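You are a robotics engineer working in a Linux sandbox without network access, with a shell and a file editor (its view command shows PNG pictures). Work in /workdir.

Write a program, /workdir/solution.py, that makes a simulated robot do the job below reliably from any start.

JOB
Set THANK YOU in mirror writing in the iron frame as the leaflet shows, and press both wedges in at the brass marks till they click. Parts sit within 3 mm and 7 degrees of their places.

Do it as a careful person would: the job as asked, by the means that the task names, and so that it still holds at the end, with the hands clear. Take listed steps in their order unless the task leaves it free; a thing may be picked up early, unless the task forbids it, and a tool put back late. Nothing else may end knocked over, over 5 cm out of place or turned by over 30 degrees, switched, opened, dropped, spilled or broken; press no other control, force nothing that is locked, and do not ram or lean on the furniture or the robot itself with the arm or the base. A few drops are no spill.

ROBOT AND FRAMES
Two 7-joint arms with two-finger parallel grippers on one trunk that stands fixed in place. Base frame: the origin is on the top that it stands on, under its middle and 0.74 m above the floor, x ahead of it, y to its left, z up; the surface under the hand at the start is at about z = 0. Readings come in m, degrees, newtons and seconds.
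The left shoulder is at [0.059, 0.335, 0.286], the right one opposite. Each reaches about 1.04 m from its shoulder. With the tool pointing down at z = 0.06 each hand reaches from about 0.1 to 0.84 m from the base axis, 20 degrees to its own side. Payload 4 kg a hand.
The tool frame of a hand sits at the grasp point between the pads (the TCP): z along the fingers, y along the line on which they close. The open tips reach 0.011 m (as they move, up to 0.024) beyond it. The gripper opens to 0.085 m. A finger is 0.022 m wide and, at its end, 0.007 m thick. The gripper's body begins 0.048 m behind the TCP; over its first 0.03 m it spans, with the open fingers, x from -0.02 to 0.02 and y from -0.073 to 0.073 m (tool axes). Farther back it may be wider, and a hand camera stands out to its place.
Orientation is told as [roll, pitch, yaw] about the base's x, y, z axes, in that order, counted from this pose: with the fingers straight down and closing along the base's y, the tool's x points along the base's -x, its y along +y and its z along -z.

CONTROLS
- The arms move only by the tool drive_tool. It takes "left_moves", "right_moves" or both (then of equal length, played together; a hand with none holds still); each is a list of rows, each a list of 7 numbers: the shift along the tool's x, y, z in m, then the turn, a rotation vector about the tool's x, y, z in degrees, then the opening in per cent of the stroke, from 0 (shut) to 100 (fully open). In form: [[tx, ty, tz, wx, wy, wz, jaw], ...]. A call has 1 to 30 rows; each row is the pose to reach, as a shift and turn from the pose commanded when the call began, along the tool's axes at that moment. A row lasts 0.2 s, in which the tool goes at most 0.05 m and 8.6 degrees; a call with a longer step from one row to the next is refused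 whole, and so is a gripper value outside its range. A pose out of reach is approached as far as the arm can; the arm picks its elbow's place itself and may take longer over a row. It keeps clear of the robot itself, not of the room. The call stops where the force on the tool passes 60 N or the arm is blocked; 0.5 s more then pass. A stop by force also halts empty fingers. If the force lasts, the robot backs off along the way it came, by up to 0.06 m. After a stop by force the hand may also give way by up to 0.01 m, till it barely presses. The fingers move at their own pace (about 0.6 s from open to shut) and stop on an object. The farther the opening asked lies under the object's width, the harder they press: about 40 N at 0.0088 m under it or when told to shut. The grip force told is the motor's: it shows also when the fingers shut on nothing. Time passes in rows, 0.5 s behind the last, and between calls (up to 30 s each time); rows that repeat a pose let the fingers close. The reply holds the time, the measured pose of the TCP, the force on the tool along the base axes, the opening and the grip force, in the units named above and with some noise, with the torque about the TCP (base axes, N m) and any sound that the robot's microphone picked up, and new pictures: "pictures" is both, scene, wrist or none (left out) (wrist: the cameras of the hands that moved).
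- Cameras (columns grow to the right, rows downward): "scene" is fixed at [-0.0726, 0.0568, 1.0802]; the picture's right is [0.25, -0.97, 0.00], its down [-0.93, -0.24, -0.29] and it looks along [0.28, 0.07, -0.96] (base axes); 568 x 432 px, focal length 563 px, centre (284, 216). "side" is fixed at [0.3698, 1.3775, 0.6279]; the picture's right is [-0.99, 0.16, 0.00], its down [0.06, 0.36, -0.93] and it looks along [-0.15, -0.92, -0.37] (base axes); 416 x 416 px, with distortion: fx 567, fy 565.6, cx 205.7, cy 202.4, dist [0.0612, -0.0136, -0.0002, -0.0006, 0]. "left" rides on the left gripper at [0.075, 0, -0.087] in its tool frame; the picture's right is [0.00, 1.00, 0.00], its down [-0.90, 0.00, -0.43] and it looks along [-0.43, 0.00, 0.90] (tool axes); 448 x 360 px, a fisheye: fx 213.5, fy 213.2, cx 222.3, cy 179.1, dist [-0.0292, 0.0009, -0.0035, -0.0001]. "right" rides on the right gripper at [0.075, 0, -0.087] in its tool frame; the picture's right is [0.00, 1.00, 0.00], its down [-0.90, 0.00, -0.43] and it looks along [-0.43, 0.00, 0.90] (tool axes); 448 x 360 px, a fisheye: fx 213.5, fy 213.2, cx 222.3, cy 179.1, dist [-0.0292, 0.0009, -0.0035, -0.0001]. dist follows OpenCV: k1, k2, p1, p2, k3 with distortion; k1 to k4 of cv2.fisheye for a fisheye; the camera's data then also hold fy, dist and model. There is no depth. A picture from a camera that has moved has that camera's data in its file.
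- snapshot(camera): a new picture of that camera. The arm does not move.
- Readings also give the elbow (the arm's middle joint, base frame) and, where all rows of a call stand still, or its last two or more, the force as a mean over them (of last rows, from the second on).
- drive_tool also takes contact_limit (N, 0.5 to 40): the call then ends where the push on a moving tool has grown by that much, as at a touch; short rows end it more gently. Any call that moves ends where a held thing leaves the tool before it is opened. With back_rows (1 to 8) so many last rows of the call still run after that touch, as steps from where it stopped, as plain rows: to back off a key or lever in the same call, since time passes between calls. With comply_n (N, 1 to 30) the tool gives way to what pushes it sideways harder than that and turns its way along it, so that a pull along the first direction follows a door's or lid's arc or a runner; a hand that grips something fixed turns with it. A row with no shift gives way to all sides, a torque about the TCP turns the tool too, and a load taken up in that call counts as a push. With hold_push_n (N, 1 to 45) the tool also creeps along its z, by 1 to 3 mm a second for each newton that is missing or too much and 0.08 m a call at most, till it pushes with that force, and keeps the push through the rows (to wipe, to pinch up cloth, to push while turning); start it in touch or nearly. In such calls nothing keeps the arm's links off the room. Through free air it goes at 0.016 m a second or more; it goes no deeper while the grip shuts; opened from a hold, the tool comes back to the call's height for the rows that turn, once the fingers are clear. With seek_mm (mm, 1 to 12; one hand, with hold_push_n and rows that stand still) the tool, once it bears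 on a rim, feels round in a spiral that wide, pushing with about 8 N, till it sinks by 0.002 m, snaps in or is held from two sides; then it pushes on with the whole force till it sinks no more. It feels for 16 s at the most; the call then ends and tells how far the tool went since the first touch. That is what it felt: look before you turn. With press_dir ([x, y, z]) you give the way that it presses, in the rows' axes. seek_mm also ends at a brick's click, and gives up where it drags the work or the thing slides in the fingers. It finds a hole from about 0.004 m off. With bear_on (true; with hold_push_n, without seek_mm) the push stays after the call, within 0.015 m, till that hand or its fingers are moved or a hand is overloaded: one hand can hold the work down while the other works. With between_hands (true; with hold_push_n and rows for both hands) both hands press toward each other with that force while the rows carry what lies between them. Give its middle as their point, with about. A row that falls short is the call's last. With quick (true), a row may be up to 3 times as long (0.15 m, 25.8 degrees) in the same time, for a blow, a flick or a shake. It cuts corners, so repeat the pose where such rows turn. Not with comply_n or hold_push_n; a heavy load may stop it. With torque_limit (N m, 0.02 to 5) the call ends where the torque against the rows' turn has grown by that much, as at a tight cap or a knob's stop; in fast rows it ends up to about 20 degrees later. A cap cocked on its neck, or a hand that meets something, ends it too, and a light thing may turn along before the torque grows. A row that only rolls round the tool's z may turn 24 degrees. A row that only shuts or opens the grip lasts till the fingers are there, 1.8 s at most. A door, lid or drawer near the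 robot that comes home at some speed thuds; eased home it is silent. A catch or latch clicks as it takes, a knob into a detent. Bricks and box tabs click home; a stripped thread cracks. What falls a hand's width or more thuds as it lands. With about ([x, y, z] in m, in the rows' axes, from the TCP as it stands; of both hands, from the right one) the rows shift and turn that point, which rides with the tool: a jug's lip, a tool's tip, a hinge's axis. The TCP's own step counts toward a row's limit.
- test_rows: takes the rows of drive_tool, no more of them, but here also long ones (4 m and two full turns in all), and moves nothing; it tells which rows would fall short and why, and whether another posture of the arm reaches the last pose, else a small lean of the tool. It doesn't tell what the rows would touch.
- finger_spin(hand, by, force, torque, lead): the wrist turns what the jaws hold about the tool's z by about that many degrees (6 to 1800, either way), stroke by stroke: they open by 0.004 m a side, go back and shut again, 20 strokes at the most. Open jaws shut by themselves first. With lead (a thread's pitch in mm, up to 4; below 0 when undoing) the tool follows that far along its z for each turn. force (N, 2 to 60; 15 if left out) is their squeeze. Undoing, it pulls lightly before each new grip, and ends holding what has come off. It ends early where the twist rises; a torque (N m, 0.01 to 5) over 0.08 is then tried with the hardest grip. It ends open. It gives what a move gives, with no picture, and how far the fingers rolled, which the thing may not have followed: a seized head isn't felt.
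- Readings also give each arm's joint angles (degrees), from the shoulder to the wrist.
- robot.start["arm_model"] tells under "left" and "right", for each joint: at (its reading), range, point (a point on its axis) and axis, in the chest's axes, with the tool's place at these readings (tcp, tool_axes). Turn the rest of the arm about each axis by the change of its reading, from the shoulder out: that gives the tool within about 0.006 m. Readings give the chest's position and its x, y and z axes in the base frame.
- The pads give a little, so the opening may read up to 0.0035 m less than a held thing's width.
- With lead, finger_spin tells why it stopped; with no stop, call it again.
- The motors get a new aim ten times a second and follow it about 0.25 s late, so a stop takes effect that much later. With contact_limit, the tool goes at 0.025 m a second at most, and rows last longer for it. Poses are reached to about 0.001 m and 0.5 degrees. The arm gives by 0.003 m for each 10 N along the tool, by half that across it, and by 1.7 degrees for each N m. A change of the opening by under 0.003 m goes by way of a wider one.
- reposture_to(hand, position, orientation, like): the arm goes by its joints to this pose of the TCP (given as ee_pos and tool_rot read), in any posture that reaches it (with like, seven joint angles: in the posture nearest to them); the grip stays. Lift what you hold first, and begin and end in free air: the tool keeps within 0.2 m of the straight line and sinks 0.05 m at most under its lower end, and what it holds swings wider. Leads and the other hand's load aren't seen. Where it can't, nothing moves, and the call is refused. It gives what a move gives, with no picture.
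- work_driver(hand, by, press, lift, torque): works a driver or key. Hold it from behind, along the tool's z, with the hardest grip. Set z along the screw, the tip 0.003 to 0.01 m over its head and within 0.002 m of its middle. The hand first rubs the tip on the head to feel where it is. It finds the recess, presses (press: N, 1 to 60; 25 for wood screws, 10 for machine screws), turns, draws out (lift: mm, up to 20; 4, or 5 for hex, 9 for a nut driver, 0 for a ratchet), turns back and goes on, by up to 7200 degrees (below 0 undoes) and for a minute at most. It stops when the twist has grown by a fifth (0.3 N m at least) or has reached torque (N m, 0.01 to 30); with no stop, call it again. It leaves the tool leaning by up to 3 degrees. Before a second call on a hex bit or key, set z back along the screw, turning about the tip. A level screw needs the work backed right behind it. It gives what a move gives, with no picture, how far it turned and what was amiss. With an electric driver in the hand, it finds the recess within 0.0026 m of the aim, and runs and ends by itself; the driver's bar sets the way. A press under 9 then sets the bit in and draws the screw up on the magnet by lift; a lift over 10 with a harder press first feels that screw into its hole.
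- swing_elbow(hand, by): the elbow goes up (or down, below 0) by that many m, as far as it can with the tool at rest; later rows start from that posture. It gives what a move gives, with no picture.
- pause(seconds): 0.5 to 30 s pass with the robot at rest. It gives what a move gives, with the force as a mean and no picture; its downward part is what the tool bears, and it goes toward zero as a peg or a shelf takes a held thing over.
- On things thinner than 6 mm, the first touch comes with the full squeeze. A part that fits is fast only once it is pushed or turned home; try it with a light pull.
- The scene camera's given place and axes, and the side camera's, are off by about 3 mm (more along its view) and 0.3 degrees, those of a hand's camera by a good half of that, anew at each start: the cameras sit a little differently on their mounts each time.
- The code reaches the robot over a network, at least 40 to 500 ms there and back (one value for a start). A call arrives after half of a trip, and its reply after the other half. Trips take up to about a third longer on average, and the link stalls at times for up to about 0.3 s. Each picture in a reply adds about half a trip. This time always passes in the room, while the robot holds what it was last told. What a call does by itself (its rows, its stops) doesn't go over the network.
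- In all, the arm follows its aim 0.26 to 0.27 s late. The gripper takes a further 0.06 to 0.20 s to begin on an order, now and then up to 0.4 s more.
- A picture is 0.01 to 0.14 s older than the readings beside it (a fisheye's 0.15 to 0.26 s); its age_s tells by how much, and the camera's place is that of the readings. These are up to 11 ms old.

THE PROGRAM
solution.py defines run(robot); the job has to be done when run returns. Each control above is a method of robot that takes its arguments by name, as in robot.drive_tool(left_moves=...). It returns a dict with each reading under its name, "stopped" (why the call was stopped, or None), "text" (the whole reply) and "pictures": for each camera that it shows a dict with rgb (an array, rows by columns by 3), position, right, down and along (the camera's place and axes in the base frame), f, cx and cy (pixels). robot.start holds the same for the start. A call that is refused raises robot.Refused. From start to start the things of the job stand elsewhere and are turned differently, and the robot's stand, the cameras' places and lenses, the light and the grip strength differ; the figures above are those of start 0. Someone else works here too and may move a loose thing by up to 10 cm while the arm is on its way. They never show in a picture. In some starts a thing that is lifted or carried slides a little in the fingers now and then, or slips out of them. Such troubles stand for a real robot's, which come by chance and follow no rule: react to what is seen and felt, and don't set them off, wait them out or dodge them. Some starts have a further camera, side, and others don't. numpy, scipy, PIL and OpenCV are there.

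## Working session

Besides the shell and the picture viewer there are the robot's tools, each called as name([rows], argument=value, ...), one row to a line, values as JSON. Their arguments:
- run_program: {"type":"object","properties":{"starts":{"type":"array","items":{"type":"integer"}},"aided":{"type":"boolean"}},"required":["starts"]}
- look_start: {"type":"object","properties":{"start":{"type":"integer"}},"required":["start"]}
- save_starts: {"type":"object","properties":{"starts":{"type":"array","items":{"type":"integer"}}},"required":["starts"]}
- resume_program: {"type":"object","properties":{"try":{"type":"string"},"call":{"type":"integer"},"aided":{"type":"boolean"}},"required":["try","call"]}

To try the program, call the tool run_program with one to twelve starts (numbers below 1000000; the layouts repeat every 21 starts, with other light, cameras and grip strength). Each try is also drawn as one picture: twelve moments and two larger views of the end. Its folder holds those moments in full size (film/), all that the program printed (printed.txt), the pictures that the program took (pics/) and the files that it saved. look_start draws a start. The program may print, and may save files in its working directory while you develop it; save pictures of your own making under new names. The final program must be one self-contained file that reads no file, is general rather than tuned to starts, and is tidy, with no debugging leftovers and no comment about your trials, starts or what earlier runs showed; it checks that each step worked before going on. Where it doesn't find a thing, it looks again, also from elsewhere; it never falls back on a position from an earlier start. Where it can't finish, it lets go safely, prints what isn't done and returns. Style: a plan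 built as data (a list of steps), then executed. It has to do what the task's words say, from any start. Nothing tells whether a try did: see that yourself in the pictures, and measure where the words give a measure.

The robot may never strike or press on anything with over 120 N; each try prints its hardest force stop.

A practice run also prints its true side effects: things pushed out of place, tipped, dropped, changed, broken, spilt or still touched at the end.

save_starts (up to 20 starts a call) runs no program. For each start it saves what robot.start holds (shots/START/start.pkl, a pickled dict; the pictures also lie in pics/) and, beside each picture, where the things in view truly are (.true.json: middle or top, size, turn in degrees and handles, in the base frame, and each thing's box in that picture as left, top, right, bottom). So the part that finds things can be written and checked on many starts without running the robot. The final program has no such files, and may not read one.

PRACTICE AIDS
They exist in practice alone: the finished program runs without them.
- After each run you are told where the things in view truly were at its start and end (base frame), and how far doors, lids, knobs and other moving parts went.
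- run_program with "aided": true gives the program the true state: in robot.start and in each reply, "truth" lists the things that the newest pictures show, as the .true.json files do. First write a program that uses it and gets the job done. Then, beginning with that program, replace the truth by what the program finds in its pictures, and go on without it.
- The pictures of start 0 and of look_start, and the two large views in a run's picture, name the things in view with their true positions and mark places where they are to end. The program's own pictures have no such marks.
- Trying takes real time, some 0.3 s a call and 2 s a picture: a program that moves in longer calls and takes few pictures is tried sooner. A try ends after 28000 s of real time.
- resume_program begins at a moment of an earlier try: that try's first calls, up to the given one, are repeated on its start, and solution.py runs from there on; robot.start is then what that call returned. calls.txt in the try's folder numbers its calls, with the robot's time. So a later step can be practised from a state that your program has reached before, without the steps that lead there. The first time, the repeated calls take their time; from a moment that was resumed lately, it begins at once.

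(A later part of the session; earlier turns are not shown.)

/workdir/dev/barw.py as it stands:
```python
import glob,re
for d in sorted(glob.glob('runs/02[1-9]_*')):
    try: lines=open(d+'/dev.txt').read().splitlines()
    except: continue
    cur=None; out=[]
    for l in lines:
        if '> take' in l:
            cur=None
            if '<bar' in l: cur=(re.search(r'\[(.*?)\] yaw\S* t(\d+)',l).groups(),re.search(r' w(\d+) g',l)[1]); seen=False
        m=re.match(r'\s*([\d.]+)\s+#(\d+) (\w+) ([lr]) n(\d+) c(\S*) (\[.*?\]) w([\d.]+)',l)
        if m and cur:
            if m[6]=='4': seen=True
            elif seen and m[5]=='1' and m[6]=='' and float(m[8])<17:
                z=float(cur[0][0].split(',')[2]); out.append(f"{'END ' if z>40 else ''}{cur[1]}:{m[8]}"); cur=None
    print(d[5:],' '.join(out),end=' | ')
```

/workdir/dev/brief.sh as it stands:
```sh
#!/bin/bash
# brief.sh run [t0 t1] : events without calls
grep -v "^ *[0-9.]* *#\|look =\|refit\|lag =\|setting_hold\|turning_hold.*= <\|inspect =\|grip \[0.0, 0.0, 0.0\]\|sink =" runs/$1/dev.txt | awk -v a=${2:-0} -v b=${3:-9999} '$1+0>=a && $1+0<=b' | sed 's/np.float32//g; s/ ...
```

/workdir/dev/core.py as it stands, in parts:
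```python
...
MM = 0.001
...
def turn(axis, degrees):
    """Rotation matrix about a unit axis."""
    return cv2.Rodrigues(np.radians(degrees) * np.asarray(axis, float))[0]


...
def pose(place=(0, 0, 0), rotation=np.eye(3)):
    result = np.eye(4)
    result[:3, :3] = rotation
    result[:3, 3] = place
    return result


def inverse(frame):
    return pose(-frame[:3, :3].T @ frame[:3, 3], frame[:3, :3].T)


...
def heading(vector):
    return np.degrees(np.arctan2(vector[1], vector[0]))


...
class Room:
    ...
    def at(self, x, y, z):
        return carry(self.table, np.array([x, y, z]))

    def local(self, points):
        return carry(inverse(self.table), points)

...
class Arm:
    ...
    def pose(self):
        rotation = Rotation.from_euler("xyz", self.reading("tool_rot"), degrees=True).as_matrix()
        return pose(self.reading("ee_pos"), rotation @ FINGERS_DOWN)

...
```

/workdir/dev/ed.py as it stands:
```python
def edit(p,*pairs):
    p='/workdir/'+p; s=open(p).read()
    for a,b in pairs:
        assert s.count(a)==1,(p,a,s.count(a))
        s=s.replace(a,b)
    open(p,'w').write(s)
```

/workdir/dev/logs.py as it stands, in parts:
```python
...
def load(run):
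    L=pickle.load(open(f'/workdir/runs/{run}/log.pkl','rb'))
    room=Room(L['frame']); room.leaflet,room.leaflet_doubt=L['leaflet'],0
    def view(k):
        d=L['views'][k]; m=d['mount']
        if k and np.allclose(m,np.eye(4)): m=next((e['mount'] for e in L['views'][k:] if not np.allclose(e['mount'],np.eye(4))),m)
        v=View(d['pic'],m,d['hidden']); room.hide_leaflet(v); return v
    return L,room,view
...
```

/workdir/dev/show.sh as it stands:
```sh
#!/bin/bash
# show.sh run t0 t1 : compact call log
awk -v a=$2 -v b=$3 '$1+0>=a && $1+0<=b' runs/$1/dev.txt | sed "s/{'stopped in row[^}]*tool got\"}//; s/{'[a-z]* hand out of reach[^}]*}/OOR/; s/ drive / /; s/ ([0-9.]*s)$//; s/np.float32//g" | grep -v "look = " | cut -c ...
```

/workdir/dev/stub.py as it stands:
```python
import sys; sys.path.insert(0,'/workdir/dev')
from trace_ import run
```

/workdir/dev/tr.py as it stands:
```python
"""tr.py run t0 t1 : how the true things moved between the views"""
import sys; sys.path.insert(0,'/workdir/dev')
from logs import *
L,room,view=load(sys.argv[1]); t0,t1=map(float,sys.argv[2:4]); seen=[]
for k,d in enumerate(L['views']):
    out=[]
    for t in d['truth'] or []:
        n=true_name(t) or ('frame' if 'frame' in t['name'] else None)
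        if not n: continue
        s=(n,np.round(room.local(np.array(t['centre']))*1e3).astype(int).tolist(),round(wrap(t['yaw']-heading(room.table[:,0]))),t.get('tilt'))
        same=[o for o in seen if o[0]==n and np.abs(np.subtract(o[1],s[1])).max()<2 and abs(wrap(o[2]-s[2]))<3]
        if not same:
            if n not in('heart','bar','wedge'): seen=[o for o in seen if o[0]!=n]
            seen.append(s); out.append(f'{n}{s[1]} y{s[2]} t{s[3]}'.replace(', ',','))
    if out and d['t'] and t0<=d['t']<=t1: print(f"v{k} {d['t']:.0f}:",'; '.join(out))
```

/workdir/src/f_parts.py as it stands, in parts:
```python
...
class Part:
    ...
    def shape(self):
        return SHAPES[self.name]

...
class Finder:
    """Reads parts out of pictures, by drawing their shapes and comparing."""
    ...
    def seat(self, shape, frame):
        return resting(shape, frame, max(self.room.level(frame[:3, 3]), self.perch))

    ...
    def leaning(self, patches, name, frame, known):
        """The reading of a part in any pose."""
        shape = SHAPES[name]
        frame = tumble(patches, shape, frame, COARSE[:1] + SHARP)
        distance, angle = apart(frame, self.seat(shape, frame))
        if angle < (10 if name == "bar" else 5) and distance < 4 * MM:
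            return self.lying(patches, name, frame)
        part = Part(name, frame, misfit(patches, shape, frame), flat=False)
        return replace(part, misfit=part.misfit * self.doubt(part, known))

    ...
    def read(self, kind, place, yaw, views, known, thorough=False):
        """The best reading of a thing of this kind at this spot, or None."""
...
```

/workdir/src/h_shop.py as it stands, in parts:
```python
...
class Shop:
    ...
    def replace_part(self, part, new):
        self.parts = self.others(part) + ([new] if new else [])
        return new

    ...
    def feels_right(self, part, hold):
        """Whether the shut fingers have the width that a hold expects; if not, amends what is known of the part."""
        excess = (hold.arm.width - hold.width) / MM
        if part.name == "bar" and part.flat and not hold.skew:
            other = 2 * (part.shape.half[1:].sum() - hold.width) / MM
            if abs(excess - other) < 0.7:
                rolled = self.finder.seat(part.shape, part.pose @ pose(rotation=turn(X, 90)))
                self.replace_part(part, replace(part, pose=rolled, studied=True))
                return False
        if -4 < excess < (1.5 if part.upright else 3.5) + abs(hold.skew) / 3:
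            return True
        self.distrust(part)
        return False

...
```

```bash
cd /workdir && cat dev/trace_.py; cat dev/logs.py; bash dev/brief.sh 029_start82 900 1160 210 | tail -30
```

```text
"""dev wrapper: logs every call, keeps all views and the shop's state for offline study"""
import sys,time,pickle,functools,traceback,types; sys.path.insert(0,'/workdir/dev')
import numpy as np
import core as C
from core import *
out=None; RD={}; VIEWS=[]; JOB=[]; T0=time.time(); STATES=[]
def P(*a): print(f"{RD.get('time_s',0):6.1f}",*a,file=out,flush=True)
def loc(p): return np.round(JOB[0].shop.room.local(np.asarray(p))*1e3,1).tolist() if JOB and JOB[0].shop.room else np.round(p,3).tolist()
def fmt(x):
    if isinstance(x,Part): return f"<{x.name} {loc(x.place)} yaw{heading((inverse(JOB[0].shop.room.frame)@x.pose)[:,0]):.1f} t{x.tilt:.0f}{'' if x.flat else ' lean'} m{x.misfit:.2f} l{x.lead:.2f}>"
    if isinstance(x,Hold): return f"<{x.arm.hand} w{x.width*1e3:.0f} g{x.gap*1e3:.0f} a{np.round(x.tool[:3,2],2).tolist()} p{np.round(x.tool[:3,3]*1e3).tolist()} ->{fmt(x.goal)}>"
    if isinstance(x,np.ndarray) and x.shape==(4,4): return f"{loc(x[:3,3])}"
    if isinstance(x,np.ndarray) and x.shape==(3,): return f"{loc(x)}"
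    if isinstance(x,Step): return str(x)
    if isinstance(x,Arm): return x.hand
    if isinstance(x,View): return f"v{x.number}"
    if isinstance(x,(list,tuple)): return '['+' '.join(map(fmt,x))+']' if len(x)<20 else '[..]'
    if isinstance(x,float): return f'{x:.4g}'
    return str(x)[:60] if not isinstance(x,np.ndarray) else '[arr]'
def wrap_(cls,name,show=None,before=False):
    f=getattr(cls,name)
    @functools.wraps(f)
    def g(self,*a,**k):
        t=time.time()
        if before: P('>',name,*map(fmt,a if show is None else [a[i] for i in show if i<len(a)]))
        r=f(self,*a,**k)
        if not before or r is not None: P(' ',name,*([] if before else map(fmt,a if show is None else [a[i] for i in show if i<len(a)])),'=',fmt(r),f'({time.time()-t:.1f}s)')
        return r
    setattr(cls,name,g)
class Bot:
    def __init__(s,r): s.r=r; s.start=r.start; s.Refused=r.Refused; s.n=0; s.quiet=False
    def __getattr__(s,name):
        def call(**k):
            L=getattr(s.r,name)(**k); s.n+=1; RD.update(L)
            if L.get('time_s',0)>CFG.get('cap',1600): raise Guard('time')
            if name not in('snapshot','pause'):
                h=k.get('hand') or ('left' if 'left_moves' in k else 'right')
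                ex={q:v for q,v in L.items() if q not in s.start and 'stopped in' not in q and 'allow' not in q and 'mean' not in q and q not in('truth','pictures')}
                rows=k.get(h+'_moves',[]); st=L['stopped'] or ''
                st='TOUCH'+st[14:17] if 'as much as was asked' in st else st
                F=np.round(JOB[0].shop.room.frame[:3,:3].T@L[h+'_force'],1).tolist() if JOB and JOB[0].shop.room else ''
                P(f"    #{s.n} {name[:5]} {h[0]} n{len(rows)} c{k.get('contact_limit','')} {loc(L[h+'_ee_pos'])} w{L[h+'_width']*1e3:.1f} F{F}",st,ex or '','q'+str(np.round(L[h+'_joint angles']).astype(int).tolist()).replace(' ',''))
            elif L.get('heard'): P('    heard',L['heard'])
            return L
        return call
_init=View.__init__
def init(self,picture,mount=np.eye(4),hidden=()):
    _init(self,picture,mount,hidden); self.number=len(VIEWS)
    VIEWS.append(dict(pic=picture,view=self,mount=mount,hidden=hidden,truth=RD.get('truth'),t=RD.get('time_s')))
View.__init__=init
_ji=Job.__init__
def ji(self,robot,plan): JOB[:]=[self]; _ji(self,robot,plan)
Job.__init__=ji
for n in ('inspect','search','search_type','take','put_down','park','survey'): wrap_(Shop,n,before=True)
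wrap_(Shop,'setting_hold',[0]); wrap_(Shop,'turning_hold',[0]); wrap_(Shop,'let_go',[]); wrap_(Arm,'look',[])
wrap_(Finder,'discover',[]); wrap_(Job,'carry_out',before=True); wrap_(Job,'recover',before=True); wrap_(Job,'misplaced'); wrap_(Job,'touch'); wrap_(Job,'sink',[]); wrap_(Job,'lag')
_read=Finder.read; _disc=Finder.discover; IN=[0]
def read(self,kind,place,yaw,views,known,thorough=False):
    t=time.time(); r=_read(self,kind,place,yaw,views,known,thorough)
    if not IN[0]: P('  read',kind,'thorough' if thorough else '',[v.number for v in views][-5:],fmt(r),f'({time.time()-t:.1f}s)')
    return r
def disc(self,*a):
    IN[0]=1
    try: return _disc(self,*a)
    finally: IN[0]=0
Finder.read=read; Finder.discover=disc
_cg=Shop.check_grip
def cg(self):
    g=self.arm.grip.copy(); r=_cg(self); h=self.arm.grip; STATES.append(('grip',len(VIEWS)-1,self.arm.load and self.arm.load.name,self.arm.pose,g,h))
    P('  grip',np.round((h-g)[:3,3]*1e3,1).tolist(),np.round(turn_vector(h[:3,:3]@g[:3,:3].T),1).tolist()); return r
Shop.check_grip=cg
_lk=Arm.look
def lk(self):
    v=_lk(self); VIEWS[v.number]['parts']=[(p.name,p.pose.copy()) for p in JOB[0].shop.parts]; return v
Arm.look=lk
_rf=Finder.refit; QUIET=[0]
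def rf(self,part,view,known):
    r=_rf(self,part,view,known)
    if not QUIET[0]: P('  refit',f'v{view.number}',fmt(r))
    return r
Finder.refit=rf
_lo=Job.locate
def lo(self,step,part,view):
    QUIET[0]=1; seen=[]; old=Finder.refit
    def spy(s,*a): r=old(s,*a); seen.append(r and round(r.misfit,2)); return r
    Finder.refit=spy
    try: r=_lo(self,step,part,view)
    finally: QUIET[0]=0; Finder.refit=old
    P('  locate',step.name,f'v{view.number}',self.offset(step,part.pose).round(1).tolist(),f'{turn_off(step.name,part.pose,self.place_of(step)):.1f}',seen,r,'frame',loc(self.shop.room.frame[:3,3])[:2]); return r
Job.locate=lo
class Guard(BaseException): pass
import os,json
CFG=json.load(open('/workdir/dev/cfg.json'))
_co=Job.carry_out
def co(self,step):
    s=self.shop; keep=[(p,p.views) for p in s.parts]; r=s.robot
    for p in s.parts: p.views=[]
    s.robot=None; tr=self.troubles; self.troubles=()
    for a in s.arms: a.robot=None
    rd=dict(s.readings); s.readings.pop('pictures',None)
    pickle.dump(self,open(f'state_{len(self.done)}_{r.n}.pkl','wb'))
    s.readings.update(rd); s.robot=r; self.troubles=tr
    for a in s.arms: a.robot=r
    for p,v in keep: p.views=v
    if len(self.done)>=CFG.get('until',99): raise Guard('until')
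    return _co(self,step)
Job.carry_out=co
DROPS={}; RNG=[None]
_lw=Job.lower
def lw(self,goal):
    mode=DROPS.pop(len(self.done),None); arm=self.shop.arm
    if mode:
        if mode=='aside': arm.move(shifted(arm.pose,self.along(*RNG[0].uniform(-1,1,2)*(45,35)*(-np.sign(self.plan[len(self.done)].x+1e-6)*.5+RNG[0].uniform(-.5,.5),1),8)))
        P('## DROP',mode,arm.load.name,fmt(arm.pose@arm.grip))
        for jaw in (min(100*(arm.width+.006)/STROKE,100),0): arm.note(arm.robot.drive_tool(**{arm.hand+'_moves':[[0,0,0,0,0,0,jaw]]}))
        arm.play([arm.pose])
    return _lw(self,goal)
Job.lower=lw
def run(robot):
    global out,T0
    out=open('dev.txt','w'); T0=time.time(); VIEWS.clear(); STATES.clear(); RD.clear(); JOB.clear(); count=[0]
    def say(*a):
        if sys.exc_info()[0] not in (None,Trouble): P(traceback.format_exc()); print('EXC',traceback.format_exc()[-300:])
        P('!!',*a); print(f"{RD.get('time_s',0):.0f}",*a); count[0]+=1
        if count[0]>=CFG.get('troubles',10) and 'not done' not in str(a[0]): raise Guard('troubles')
    C.print=say; bot=Bot(robot); DROPS.clear(); P(os.getcwd())
    key=f"{robot.start['left_ee_pos'][0]:.4f},{robot.start['right_ee_pos'][0]:.4f}"
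    if key in CFG.get('drops',{}):
        seed=CFG['drops'][key]; RNG[0]=np.random.default_rng(seed)
        for k in RNG[0].choice(14,3,replace=False): DROPS[int(k)]=str(RNG[0].choice(['here','aside']))
        P(DROPS)
    try:
        if robot.start['time_s']>1:
            job=pickle.load(open(CFG['state'],'rb')); JOB[:]=[job]; job.shop.robot=bot; bot.n=int(CFG['state'][:-4].split('_')[-1])
            for a in job.shop.arms: a.robot=bot
            job.shop.readings.update(robot.start); job.plan=build_plan(); job.troubles=(Trouble,robot.Refused,ValueError,LookupError,cv2.error)
            job.work(); job.end()
        else: C.run(bot)
    except BaseException: P(traceback.format_exc()); print(traceback.format_exc()[-300:])
    s=JOB[0].shop
    for d in VIEWS: del d['view']
    pickle.dump(dict(views=VIEWS,states=STATES,frame=s.room and s.room.table,leaflet=s.room and s.room.leaflet),open('log.pkl','wb'))
    print('real',round(time.time()-T0),'views',len(VIEWS))
import pickle,sys,numpy as np
sys.path.insert(0,'/workdir/dev'); from core import *
def load(run):
    L=pickle.load(open(f'/workdir/runs/{run}/log.pkl','rb'))
    room=Room(L['frame']); room.leaflet,room.leaflet_doubt=L['leaflet'],0
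    def view(k):
        d=L['views'][k]; m=d['mount']
        if k and np.allclose(m,np.eye(4)): m=next((e['mount'] for e in L['views'][k:] if not np.allclose(e['mount'],np.eye(4))),m)
        v=View(d['pic'],m,d['hidden']); room.hide_leaflet(v); return v
    return L,room,view
def true_name(t):
    n=t['name']
    return n.split()[1].upper() if n.startswith('letter') else 'heart' if 'heart' in n else 'bar' if 'bar' in n else 'wedge' if 'wedge' in n else None
 967.4 > recover
 971.5 > carry_out bar at 0, -26 mm
 971.5 > inspect <bar [-300.5, 43.6, 6.0] yaw-86.3 t90 m0.06 l0.32>
 982.8   read bar thorough [78, 79] <bar [-300.3, 43.7, 5.2] yaw-86.2 t9 lean m0.06 l0.03>
 990.8   read bar thorough [78, 79, 80] <bar [-301.0, 43.9, 6.0] yaw-86.6 t90 m0.07 l0.09>
 997.6   read bar thorough [78, 79, 80, 81] <bar [-301.1, 43.9, 6.0] yaw-86.6 t90 m0.07 l0.26>
1006.9   read bar thorough [78, 79, 80, 81, 82] <bar [-300.1, 43.8, 4.9] yaw-86.3 t8 lean m0.10 l0.01>
1006.9 > take <bar [-300.1, 43.8, 4.9] yaw-86.3 t8 lean m0.10 l0.01> <left w12 g6 a[0.0, 0.0, -1.0] p[-0.0, 0.0, 28.0] ->[-210.0, 70.0, 16.0]>
1027.2 !! bar at 0, -26 mm: the fingers shut to 0 mm on the bar
1027.2 > recover
1030.2 > carry_out bar at 0, -26 mm
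1030.2 > inspect <bar [-299.6, 42.9, 4.9] yaw-86.5 t8 lean m0.12 l0.00>
1041.4   read bar thorough [84, 85] <bar [-297.4, 44.1, 4.0] yaw-89.9 t83 lean m0.09 l0.03>
1048.0   read bar thorough [84, 85, 86] <bar [-297.4, 44.1, 4.4] yaw-89.8 t11 lean m0.09 l0.06>
1056.1   read bar thorough [84, 85, 86, 87] <bar [-297.4, 44.1, 4.0] yaw-90.2 t83 lean m0.08 l0.13>
1065.4   read bar thorough [84, 85, 86, 87, 88] <bar [-297.4, 44.1, 4.0] yaw-90.2 t83 lean m0.08 l0.13>
1065.4 > take <bar [-297.4, 44.1, 4.0] yaw-90.2 t83 lean m0.08 l0.13> <left w14 g4 a[-0.0, -1.0, 0.0] p[0.0, 28.0, 0.0] ->[-135.0, 55.0, 15.0]>
1091.7 !! bar at 0, -26 mm: the fingers shut to 0 mm on the bar
1091.7 > recover
1094.9 > carry_out bar at 0, -26 mm
1094.9 > inspect <bar [-297.1, 42.9, 4.0] yaw-90.0 t83 lean m0.05 l0.00>
1109.4   read bar thorough [90, 91] <bar [-296.6, 44.5, 4.7] yaw-90.1 t7 lean m0.08 l0.16>
1117.4   read bar thorough [90, 91, 92] <bar [-296.8, 44.6, 6.0] yaw-90.0 t90 m0.10 l0.07>
1124.7   read bar thorough [90, 91, 92, 93] <bar [-296.5, 44.6, 6.0] yaw-89.8 t90 m0.11 l0.09>
1133.8   read bar thorough [90, 91, 92, 93, 94] <bar [-296.7, 44.6, 6.0] yaw-89.9 t90 m0.09 l0.01>
1133.8 > take <bar [-296.7, 44.6, 6.0] yaw-89.9 t90 m0.09 l0.01> <left w14 g6 a[-0.0, -1.0, 0.0] p[0.0, 28.0, 0.0] ->[-135.0, 10.0, 15.0]>
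1154.0 !! bar at 0, -26 mm: the fingers shut to 0 mm on the bar
1154.0 > recover
1157.0 > carry_out bar at 0, -26 mm
1157.0 > inspect <bar [-297.0, 44.4, 6.0] yaw-90.1 t90 m0.05 l0.00>
```

```bash
cd /workdir && sed -i 's/if angle < (10 if name == "bar" else 5) and/if angle < (15 if name == "bar" else 5) and/' src/f_parts.py && python dev/build.py && cat > /tmp/t82.py <<'EOF'
import sys; sys.path.insert(0,'/workdir/dev')
from logs import *
L,room,view=load('029_start82')
F=Finder(room)
def f(x): return f"{np.round(room.local(x.place)*1e3,1)} flat={x.flat} tilt{x.tilt:.0f} zaxis{heading((inverse(room.table)@x.pose)[:,2]):.0f} m{x.misfit:.2f} l{x.lead:.2f}"
for ks,p,yaw in (([78,79,80,81,82],(-300,44,6),-86),([84,85,86,87,88],(-297,44,6),-90),([96,97],(-297,44,6),-90),([99,100,101,102,103],(-297,45,6),-90),([105,106,107,108,109],(-296,45,6),-90),([127,128],(165,-63,63),60),([137,138],(135,55,63),160),([126],(165,-63,63),60),([136],(135,55,63),160)):
    pl=room.at(*np.array(p)*MM); y=heading(room.table[:,0])+yaw
    r=F.read('bar',pl,y,[view(k) for k in ks],[],len(ks)>1); print(ks,f(r))
EOF
python /tmp/t82.py; python dev/tr.py 029_start82 1400 1660 | cut -c1-200 | tail -20
```

```text
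2219 lines
[78, 79, 80, 81, 82] [-300.7   44.     6. ] flat=True tilt90 zaxis-177 m0.10 l0.44
[84, 85, 86, 87, 88] [-298.    44.5    6. ] flat=True tilt90 zaxis180 m0.11 l0.31
[96, 97] [-297.3   44.4    6. ] flat=True tilt90 zaxis180 m0.08 l0.44
[99, 100, 101, 102, 103] [-297.2   44.9    6. ] flat=True tilt90 zaxis180 m0.11 l0.45
[105, 106, 107, 108, 109] [-297.2   45.1    6. ] flat=True tilt90 zaxis179 m0.09 l0.26
[127, 128] [165.  -62.9  63.5] flat=True tilt90 zaxis89 m0.08 l0.13
[137, 138] [135.4  54.5  63.5] flat=True tilt90 zaxis-119 m0.07 l0.01
[126] [166.1 -62.6  63.5] flat=True tilt90 zaxis-176 m0.08 l0.11
[136] [136.5  54.   63.5] flat=True tilt90 zaxis-121 m0.04 l9.96
v118 1410: bar[-210,70,15] y-60 t90
v125 1480: bar[165,-65,108] y-15 t90
v126 1494: bar[165,-63,64] y85 t90
v130 1533: bar[135,11,60] y135 t92
v131 1547: bar[135,9,15] y135 t90
v135 1592: bar[135,55,107] y-15 t90
v136 1606: bar[136,54,64] y-13 t90
```

```bash
cd /workdir && python dev/barw.py; echo; bash dev/show.sh 029_start82 1378 1395 170
```

```text
021_start27 12:11.8 12:12.2 12:12.2 | 021_start28 12:12.1 12:12.0 | 021_start34 12:12.0 12:11.8 12:11.9 | 021_start45 12:11.9 12:12.1 | 022_start31  | 022_start33  | 022_start37 12:11.9 12:12.0 12:11.9 | 022_start38 12:11.8 | 022_start39 12:11.9 12:12.3 12:12.0 | 022_start43 12:11.9 12:11.7 | 022_start44 12:11.9 12:12.1 12:11.9 | 022_start46 12:0.1 12:11.7 12:0.1 14:14.8 14:13.7 END 12:12.0 12:11.9 | 022_start53 12:11.9 12:11.9 12:11.9 | 022_start55 12:11.9 12:12.1 12:11.9 | 024_start1009 12:11.6 | 024_start1011 12:12.1 12:12.2 | 024_start1014 12:11.9 12:12.4 12:12.0 12:11.8 12:11.9 | 024_start1015 12:12.0 | 024_start1021 12:12.2 12:12.1 12:12.1 | 024_start1022 12:12.2 | 024_start22 12:12.1 12:12.3 | 024_start31 12:12.0 12:12.0 | 024_start33 12:12.1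 12:12.1 12:12.0 | 024_start38 12:11.7 12:11.9 | 024_start46 12:13.4 12:11.8 12:11.9 | 024_start50 12:11.9 14:14.0 END 12:11.9 12:12.1 | 025_start1022  | 026_start1022  | 027_start1022  | 028_start63 12:12.1 12:12.1 | 028_start64 12:12.0 12:12.2 | 028_start65  | 028_start66 12:12.2 12:12.0 | 028_start67 12:12.7 12:11.8 12:12.0 | 028_start68 12:11.9 12:12.1 | 028_start69 12:11.9 12:11.7 12:12.0 | 028_start70 12:12.2 12:11.8 | 028_start71 12:12.2 14:13.9 END 12:11.9 12:12.1 | 028_start72 12:11.9 12:11.8 12:12.0 12:11.9 | 029_start73 12:12.2 12:11.9 | 029_start74 12:12.0 12:11.7 12:12.1 | 029_start75 12:12.0 12:11.8 12:12.0 | 029_start76 12:12.0 12:11.8 12:11.9 | 029_start77 12:11.9 12:12.0 | 029_start78 12:11.9 12:12.1 | 029_start79 12:12.0 12:11.8 12:12.1 | 029_start80 12:12.1 12:12.0 | 029_start81 12:12.0 12:12.1 12:11.8 | 029_start82 12:12.1 12:0.0 14:0.0 14:0.0 14:0.0 12:0.3 14:0.0 14:14.0 14:14.1 END 12:14.4 14:14.0 | 029_start83 12:11.8 12:12.4 12:12.0 | 
1380.4     #629 l n19 c [-295.6, 66.4, 88.6] w85.0 F[0.1, -0.7, 0.5]   q[-29,24,-20,128,16,30,-3]
1381.9   refit v116 <bar [-295.7, 45.5, 6.0] yaw-90.1 t90 m0.06 l0.20>
1384.4     #632 l n3 c [-294.4, 65.7, 65.8] w26.2 F[-1.0, -0.4, 0.3]   q[-27,28,-17,129,19,25,-5]
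1386.6     #633 l n6 c4 [-296.5, 67.7, 40.4] w26.2 F[0.8, -0.4, 0.5]   q[-24,32,-14,130,21,20,-7]
1388.3     #634 l n3 c4 [-296.5, 66.5, 33.5] w26.2 F[-0.4, 0.2, 0.2]   q[-23,32,-12,131,22,18,-8]
1389.9     #635 l n1 c [-296.3, 66.6, 33.6] w14.0 F[-0.6, -0.0, -0.1]   q[-23,32,-12,131,22,18,-8]
1391.7     #636 l n4 c [-295.6, 67.0, 88.8] w14.0 F[0.3, 0.6, -0.9]   q[-30,24,-21,128,18,29,-5]
1391.7 > put_down [-210.0, 70.0, 15.0]
1394.1     #637 l n6 c [-218.7, 88.0, 85.2] w14.0 F[0.9, -0.3, -0.5]   q[-9,25,-12,126,10,30,-40]
```

```bash
cd /workdir && cat > /tmp/e2.py <<'EOF'
import sys; sys.path.insert(0, 'dev')
from ed import edit
edit('src/h_shop.py',
('''        if part.name == "bar" and part.flat and not hold.skew:
            other = 2 * (part.shape.half[1:].sum() - hold.width) / MM
            if abs(excess - other) < 0.7:
                rolled = self.finder.seat(part.shape, part.pose @ pose(rotation=turn(X, 90)))
                self.replace_part(part, replace(part, pose=rolled, studied=True))
                return False
''', '''        toward_other_side = excess * np.sign(part.shape.half[1:].sum() - hold.width)
        if part.name == "bar" and part.flat and not hold.skew and 1.3 < toward_other_side < 3.3:
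            rolled = self.finder.seat(part.shape, part.pose @ pose(rotation=turn(X, 90)))
            self.replace_part(part, replace(part, pose=rolled, studied=True))
            return False
'''))
EOF
python /tmp/e2.py && python dev/build.py && python - <<'EOF'
import json
c=json.load(open('/workdir/dev/cfg.json')); c['state']='/workdir/runs/029_start82/state_11_455.pkl'; c['cap']=2600
json.dump(c,open('/workdir/dev/cfg.json','w'))
EOF
cmp solution.py dev/stub.py; bash dev/brief.sh 029_start82 880 975 200; cat src/d_room.py
```

```text
2218 lines
 888.4 > put_down [135.0, 70.0, 20.5]
 910.1   let_go = <heart [135.1, 70.4, 21.6] yaw-120.0 t0 m0.00 l0.00>
 913.6   read block  [73] <heart [134.9, 70.1, 20.5] yaw-120.9 t0 m0.04 l4.16>
 913.6 > take <heart [134.9, 70.1, 20.5] yaw-120.9 t0 m0.04 l4.16> <left w25 g6 a[0.0, 0.0, -1.0] p[4.0, 0.0, 29.0] ->[43.5, -7.3, 25.5]>
 920.9   read block  [73, 74] <heart [135.0, 70.1, 20.5] yaw-119.9 t0 m0.05 l3.55>
 957.4   let_go = <heart [43.0, -7.2, 26.4] yaw0.1 t0 m0.00 l0.00>
 960.9   locate heart v76 [-0.2, -0.3, 0.0] 0.4 [(0.04), (0.04), (0.04)] True frame [-0.5, 0.1]
 960.9 > carry_out bar at 0, -26 mm
 960.9 > take <bar [-300.1, 44.2, 7.0] yaw-86.6 t0 m0.04 l0.25> <left w12 g6 a[0.0, 0.0, -1.0] p[-0.0, 0.0, 28.0] ->[-210.0, 70.0, 16.0]>
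 967.4   read bar  [12, 13, 14, 15, 77] <bar [-300.5, 43.6, 6.0] yaw-86.3 t90 m0.06 l0.32>
 967.4 !! bar at 0, -26 mm: the bar looks different from near by
 967.4 > recover
 971.5 > carry_out bar at 0, -26 mm
 971.5 > inspect <bar [-300.5, 43.6, 6.0] yaw-86.3 t90 m0.06 l0.32>


# ---------------------------------------------------------------- the room

# The iron frame's own axes: x to the right as seen from the brass marks, y away from them, z up from the table.
BOARD_TOP, FLOOR, RIM, TYPE_TOP = 9 * MM, 14 * MM, 25 * MM, 37 * MM
OUTER = np.array([67.4, 54.2]) * MM
INNER = OUTER - 12 * MM
MARKS = (-27.7 * MM, 27.7 * MM)
BOARD = ((-290, 290), (-105, 145))
WALLS = (580, 400)
FAR = 0.03  # gaps wider than this are not told apart


def slab(frame, *extent):
    """A box, as pose and half sizes, from its extent in mm along a frame's axes."""
    low, high = np.transpose(extent) * MM
    return frame @ pose((low + high) / 2), np.abs(high - low) / 2


def column(place, radius, height):
    """Boxes that together make an eight-sided column; sizes in mm."""
    return [slab(pose((*place, 0), turn(Z, angle)), (-radius, radius), (-0.42 * radius, 0.42 * radius), (0, height))
            for angle in (0, 45, 90, 135)]


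def box_corners(frame, half):
    return carry(frame, np.array(list(itertools.product((-1, 1), repeat=3))) * half)


def clearance(poses, moving, fixed):
    """For each pose, the least gap between the boxes that move with it and the fixed boxes."""
    poses = np.reshape(poses, (-1, 1, 4, 4))
    frames = (poses @ np.array([frame for frame, _ in moving])).reshape(-1, 4, 4)
    halves = np.tile([half for _, half in moving], (len(poses), 1))
    fixed_frames, fixed_halves = map(np.array, zip(*fixed))
    offsets = np.einsum("nmi,mij->nmj", frames[:, None, :3, 3] - fixed_frames[:, :3, 3], fixed_frames[:, :3, :3])
    rough = np.linalg.norm(np.maximum(np.abs(offsets) - fixed_halves, 0), axis=-1)
    a, b = np.nonzero(rough < np.linalg.norm(halves, axis=-1)[:, None] + FAR)
    own = frames[a, :3, :3].transpose(0, 2, 1) @ fixed_frames[b, :3, :3]
    crossed = np.cross(own[:, :, None], np.eye(3)).reshape(-1, 9, 3)
    axes = unit(np.concatenate([np.broadcast_to(np.eye(3), own.shape), own, crossed], axis=1))
    parted = (np.abs(axes @ offsets[a, b, :, None]) - np.abs(axes) @ fixed_halves[b, :, None]
              - np.abs(axes @ own.transpose(0, 2, 1)) @ halves[a, :, None])[..., 0]
    parted[(axes ** 2).sum(-1) < 0.5] = -1
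    least = np.full(len(poses), FAR)
    np.minimum.at(least, a // len(moving), parted.max(1, initial=-1))
    return least


def plane(frame, xs, ys, z=0.0):
    """A grid of points in a frame, row by row."""
    x, y = np.meshgrid(xs, ys)
    return carry(frame, np.dstack([x, y, np.full(x.shape, z)]))


class Room:
    """The iron frame and what stands round it. The table's axes are the frame's as it was first found."""

    def __init__(self, frame):
        self.table = self.frame = frame
        self.leaflet, self.leaflet_doubt = frame @ pose((0, 0.165, 0)), 100

    def at(self, x, y, z):
        return carry(self.table, np.array([x, y, z]))

    def local(self, points):
        return carry(inverse(self.table), points)

    def in_frame(self, point):
        return carry(inverse(self.frame), point)

    @property
    def sheet(self):
        """The leaflet's printed side: x along its foot, y up its slope."""
        return self.leaflet @ pose(rotation=turn(X, 60))

    def holders(self):
        """The two pairs of wooden rails between which a wedge can stand."""
        return [slab(self.table, (way * 16, way * 44), (y, y + 4.5), (9, 18.5)) for way in (-1, 1) for y in (106, 119.5)]

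    def marks(self):
        return [slab(self.frame, (x / MM - 12, x / MM + 12), (-52, -43), (24, 25)) for x in MARKS]

    def iron(self):
        (x, y), (u, v), top = OUTER / MM, INNER / MM, RIM / MM
        return [slab(self.frame, *extent) for extent in (
            ((-x, -u), (-y, y), (0, top)), ((u, x), (-y, y), (0, top)),
            ((-x, x), (-y, -v), (0, top)), ((-x, x), (v, y), (0, top)), ((-x, x), (-y, y), (0, FLOOR / MM)))]

    def ground(self):
        return [slab(self.table, (-900, 900), (-900, 900), (-200, 0)), slab(self.table, *BOARD, (-100, BOARD_TOP / MM))]

    def upright(self):
        """Leaflet, walls and the robot's own post and feet."""
        wide, base = 213 + self.leaflet_doubt, np.eye(4)
        return [slab(self.sheet, (-wide, wide), (0, 310), (-50, 1)), slab(self.leaflet, (-wide, wide), (60, 200), (0, 100)),
                slab(self.table, (-900, 900), (WALLS[1], 900), (0, 900)), slab(self.table, (WALLS[0], 900), (-900, 900), (0, 900)),
                slab(base, (0, 90), (-35, 35), (65, 110)), slab(base, (-150, 30), (-35, 35), (0, 900)),
                *column((0, 0), 55, 110), *(side for shoulder in SHOULDERS.values() for side in column(shoulder[:2], 48, 350))]

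    def to_walls(self, points):
        return (np.array(WALLS) * MM - self.local(points)[:, :2]).min(1)

    def fittings(self):
        return self.iron() + self.holders() + self.upright()

    def scenery(self, point):
        """The fixtures that can hide a thing at this point or be taken for a part of it."""
        near = np.clip(self.local(point)[:2, None] / MM + (-45, 45), *np.transpose(BOARD)[..., None])
        grey = self.iron()[:4] + ([slab(self.table, *near, (0, BOARD_TOP / MM))] if np.ptp(near, axis=1).all() else [])
        return [(box(2 * half, "any", coloured), frame)
                for coloured, boxes in ((False, grey), (True, self.holders() + self.marks())) for frame, half in boxes]

    def hide_leaflet(self, view):
        for left, low in itertools.product(range(-210, 210, 60), range(20, 300, 70)):
            view.blank(view.valid, box_corners(*slab(self.sheet, (left, left + 61), (low, low + 71), (0, 0))))

    def level(self, point):
        """Height of what a thing at this point would stand on."""
        if (np.abs(self.in_frame(point)[:2]) < INNER).all():
            return FLOOR
        x, y, _ = self.local(point) / MM
        return BOARD_TOP if BOARD[0][0] < x < BOARD[0][1] and BOARD[1][0] < y < BOARD[1][1] else 0.0

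    def holds(self, part):
        """Whether a part lies in or on the frame."""
        return part.gap_to([slab(self.frame, *np.outer(OUTER / MM - 3, (-1, 1)), (FLOOR / MM, 80))]) < 0

    def perches(self, point):
        """Heights at which a thing at this point may also lie, on the rim or on the type."""
        return [RIM + 1.5 * MM, TYPE_TOP] if (np.abs(self.in_frame(point)[:2]) < OUTER + 5 * MM).all() else []

    def locate_leaflet(self, views):
        """Finds the easel by the eight drawings on the leaflet; tells whether they were seen."""
        cell = 4
        drawing = np.array([(-181, 229), (-105, 216), (-119, 159), (-195, 173)])
        drawings = [(drawing + (100.3 * column, -132 * row), 0.45) for row in (0, 1) for column in range(4 - 2 * row)]
        drawings += [(drawing, 1.0), (drawing + (200.6, -120), 0.85), (rectangle(91, 73, 151.5, 68.5), 0.85)]
        pattern = np.zeros((240, 416), np.float32)
        for outline, darkness in drawings:
            cv2.fillConvexPoly(pattern, (outline + (208, -10)).round().astype(np.int32), -darkness)
        pattern = cv2.resize(pattern, None, fx=1 / cell, fy=1 / cell, interpolation=cv2.INTER_AREA)
        pattern -= smooth(pattern, 6)
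        xs, ys = (np.arange(-368, 368, cell) + cell / 2) * MM, (np.arange(10, 250, cell) + cell / 2) * MM

        def match(away, yaw):
            foot = self.table @ pose((0, away * MM, 0), turn(Z, yaw))
            grid, total, count = plane(foot @ pose(rotation=turn(X, 60)), xs, ys), 0.0, 0.3
            for view in views:
                light, seen = view.sample(view.channels[..., 2], grid)
                light, seen = np.log(light + 8), seen.astype(np.float32)
                total, count = total + (light - smooth(light * seen, 6) / (smooth(seen, 6) + 1e-6)) * seen, count + seen
            scores = cv2.matchTemplate(total / count, pattern, cv2.TM_CCOEFF_NORMED)[0]
            return scores.max(), away, yaw, foot @ pose(((scores.argmax() * cell - 160) * MM, 0, 0))

        best = max((match(away, yaw) for away in range(140, 230, 8) for yaw in range(-9, 10, 3)), key=lambda m: m[0])
        for step in (4, 2, 1):
            best = max((match(best[1] + i * step, best[2] + j * step / 3) for i in (-1, 0, 1) for j in (-1, 0, 1)),
                       key=lambda m: m[0])
        if best[0] > 0.45:
            self.leaflet, self.leaflet_doubt = best[3], 0
        return best[0] > 0.45


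def brassiness(channels):
    return np.clip(np.minimum(channels[..., 0], 8 * channels[..., 1]) / (channels[..., 2] + 15), 0, 0.6)


def frame_guesses(view):
    """Where a picture shows a dark oblong with two brass marks on one rim, the likeliest first."""
    cell = 3 * MM
    xs, ys = np.arange(0.0, 0.8, cell), np.arange(-0.6, 0.6, cell)
    channels, seen = view.sample(cv2.blur(view.channels, (2, 2), anchor=(0, 0)), plane(np.eye(4), xs, ys, RIM))
    light = np.log(channels[..., 2] + 8)
    brass = brassiness(channels) * seen
    plain = np.exp(-(channels[..., 0] / (0.3 * channels[..., 2] + 4)) ** 2) * seen
    steps = np.arange(-36, 37) * cell
    best, best_yaw = np.zeros(light.shape), np.zeros(light.shape)
    for yaw in range(0, 360, 4):
        x, y, _ = np.moveaxis(plane(pose(rotation=turn(Z, -yaw)), steps, steps), -1, 0)
        beyond = np.maximum(np.abs(x) - OUTER[0], np.abs(y) - OUTER[1])
        mark = (np.abs(np.abs(x) - MARKS[1]) < 12 * MM) & (np.abs(y + 47 * MM) < 4 * MM)

        def mean(image, where):
            return cv2.filter2D(image, -1, (where / where.sum()).astype(np.float32))

        edge = mean(light, (beyond > 2 * MM) & (beyond < 12 * MM)) - mean(light, (beyond < 0) & (beyond > -10 * MM) & ~mark)
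        marked = np.minimum(mean(brass, mark & (x < 0)), mean(brass, mark & (x > 0))) - 2 * mean(brass, beyond < 0)
        score = np.clip(edge, 0, 0.4) * np.maximum(marked, 0) * mean(plain, beyond < -14 * MM) ** 4
        best, best_yaw = np.maximum(best, score), np.where(score > best, yaw, best_yaw)
    peaks = np.argwhere((best == ndimage.maximum_filter(best, 25)) & (best > 0.006))
    return [(best[i, j], pose((xs[j], ys[i], 0), turn(Z, best_yaw[i, j])))
            for i, j in sorted(peaks, key=lambda peak: -best[tuple(peak)])]


def on_marks(views, frame):
    """The frame's pose, moved so that its brass marks lie where the views show them."""
    xs, ys = np.arange(-80, 81) * MM, np.arange(-88, -6) * MM
    pattern = np.zeros((26, 101), np.float32)
    for x in MARKS:
        pattern[8:18, round(x / MM) + 38:round(x / MM) + 63] = 1

    def match(yaw):
        turned = frame @ pose(rotation=turn(Z, yaw))
        brass = sum(view.sample(brassiness(view.channels), plane(turned, xs, ys, RIM))[0] for view in views)
        _, score, _, (x, y) = cv2.minMaxLoc(cv2.matchTemplate(brass, pattern, cv2.TM_CCOEFF_NORMED))
        return score, turned @ pose(((x - 30) * MM, (y - 28) * MM, 0))

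    return max(map(match, range(-10, 11)), key=lambda found: found[0])[1]


def rim_rays(view, frame, reach):
    """Rays, in the camera's axes, to the rim's outer and inner edges, each with the axis and the place of its edge."""
    eye, rays = carry(inverse(frame), view.eye), []
    step, margin = 0.25 * MM, 12
    across = np.arange(-reach - margin * step, reach + margin * step, step)
    for half, axis, way in itertools.product((OUTER, INNER), (0, 1), (1, -1)):
        if way * eye[axis] > half[axis] - 2 * MM:
            continue
        along = np.arange(4 * MM - half[1 - axis], half[1 - axis] - 3 * MM, MM)
        grid = np.full((len(along), len(across), 3), RIM)
        grid[..., axis], grid[..., 1 - axis] = way * (half[axis] + across), along[:, None]
        channels, seen = view.sample(view.channels, carry(frame, grid))
        light = channels[..., 2] / (channels[..., 2].mean(1, keepdims=True) + 8)
        fine, broad = (ndimage.gaussian_filter(light, (1.5, sigma), order=(0, 1), mode="nearest") for sigma in (2.0, 7.0))
        rise = (np.abs(fine - broad) * (fine * (fine - broad) > 0) if half is OUTER else np.minimum(fine - broad, 2 * fine))[:, margin:-margin]
        plain = ((np.abs(channels[..., 0]) < 0.25 * channels[..., 2] + 3) & seen)[:, margin:-margin].all(1)
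        for row in range(1, len(along), 3):
            k = rise[row, 1:-1].argmax() + 1
            before, peak, after = rise[row, k - 1:k + 2]
            if plain[row] and peak > 0.004 and before < peak > after:
                point = grid[row, margin + k].copy()
                point[axis] += way * step * (before - after) / (2 * (before - 2 * peak + after))
                rays.append([*carry(inverse(view.frame) @ frame, point), axis, way * half[axis]])
    return np.reshape(rays, (-1, 5))


def fit_rim(views, frame, play=1.0):
    """The frame's pose and the camera's seat on its mount (within its play), from the rim's edges;
    also the share of edge that fits."""
    def unpack(values):
        return frame @ nudge([*values[:2], 0, 0, 0, values[2]]), nudge(values[3:])

    def misses(values, found):
        placed, mount = unpack(values)
        result = []
        for view, rays in zip(views, found):
            camera = inverse(placed) @ view.frame @ mount
            ways = rays[:, :3] @ camera[:3, :3].T
            points = camera[:3, 3] + ways * (RIM - camera[2, 3]) / ways[:, 2:]
            axes = rays[:, 3].astype(int)
            result.append((points[np.arange(len(rays)), axes] - rays[:, 4]) / MM)
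        return np.concatenate(result)

    def costs(values, found, scale):
        miss = misses(values, found)
        softened = np.sign(miss) * scale * np.sqrt(np.log1p((miss / scale) ** 2))
        return np.concatenate([softened, 0.1 * values[:3], values[3:] * (0.4, 0.4, 0.25, 5, 5, 5) / play])

    values = np.zeros(9)
    for reach in (5, 3.5, 2):
        placed, mount = unpack(values)
        found = [rim_rays(view.reseated(mount), placed, reach * MM) for view in views]
        values = least_squares(costs, values, ftol=1e-4, args=(found, reach / 8)).x
    return *unpack(values), np.sum(np.abs(misses(values, found)) < 0.6) / (250 * len(views))
```

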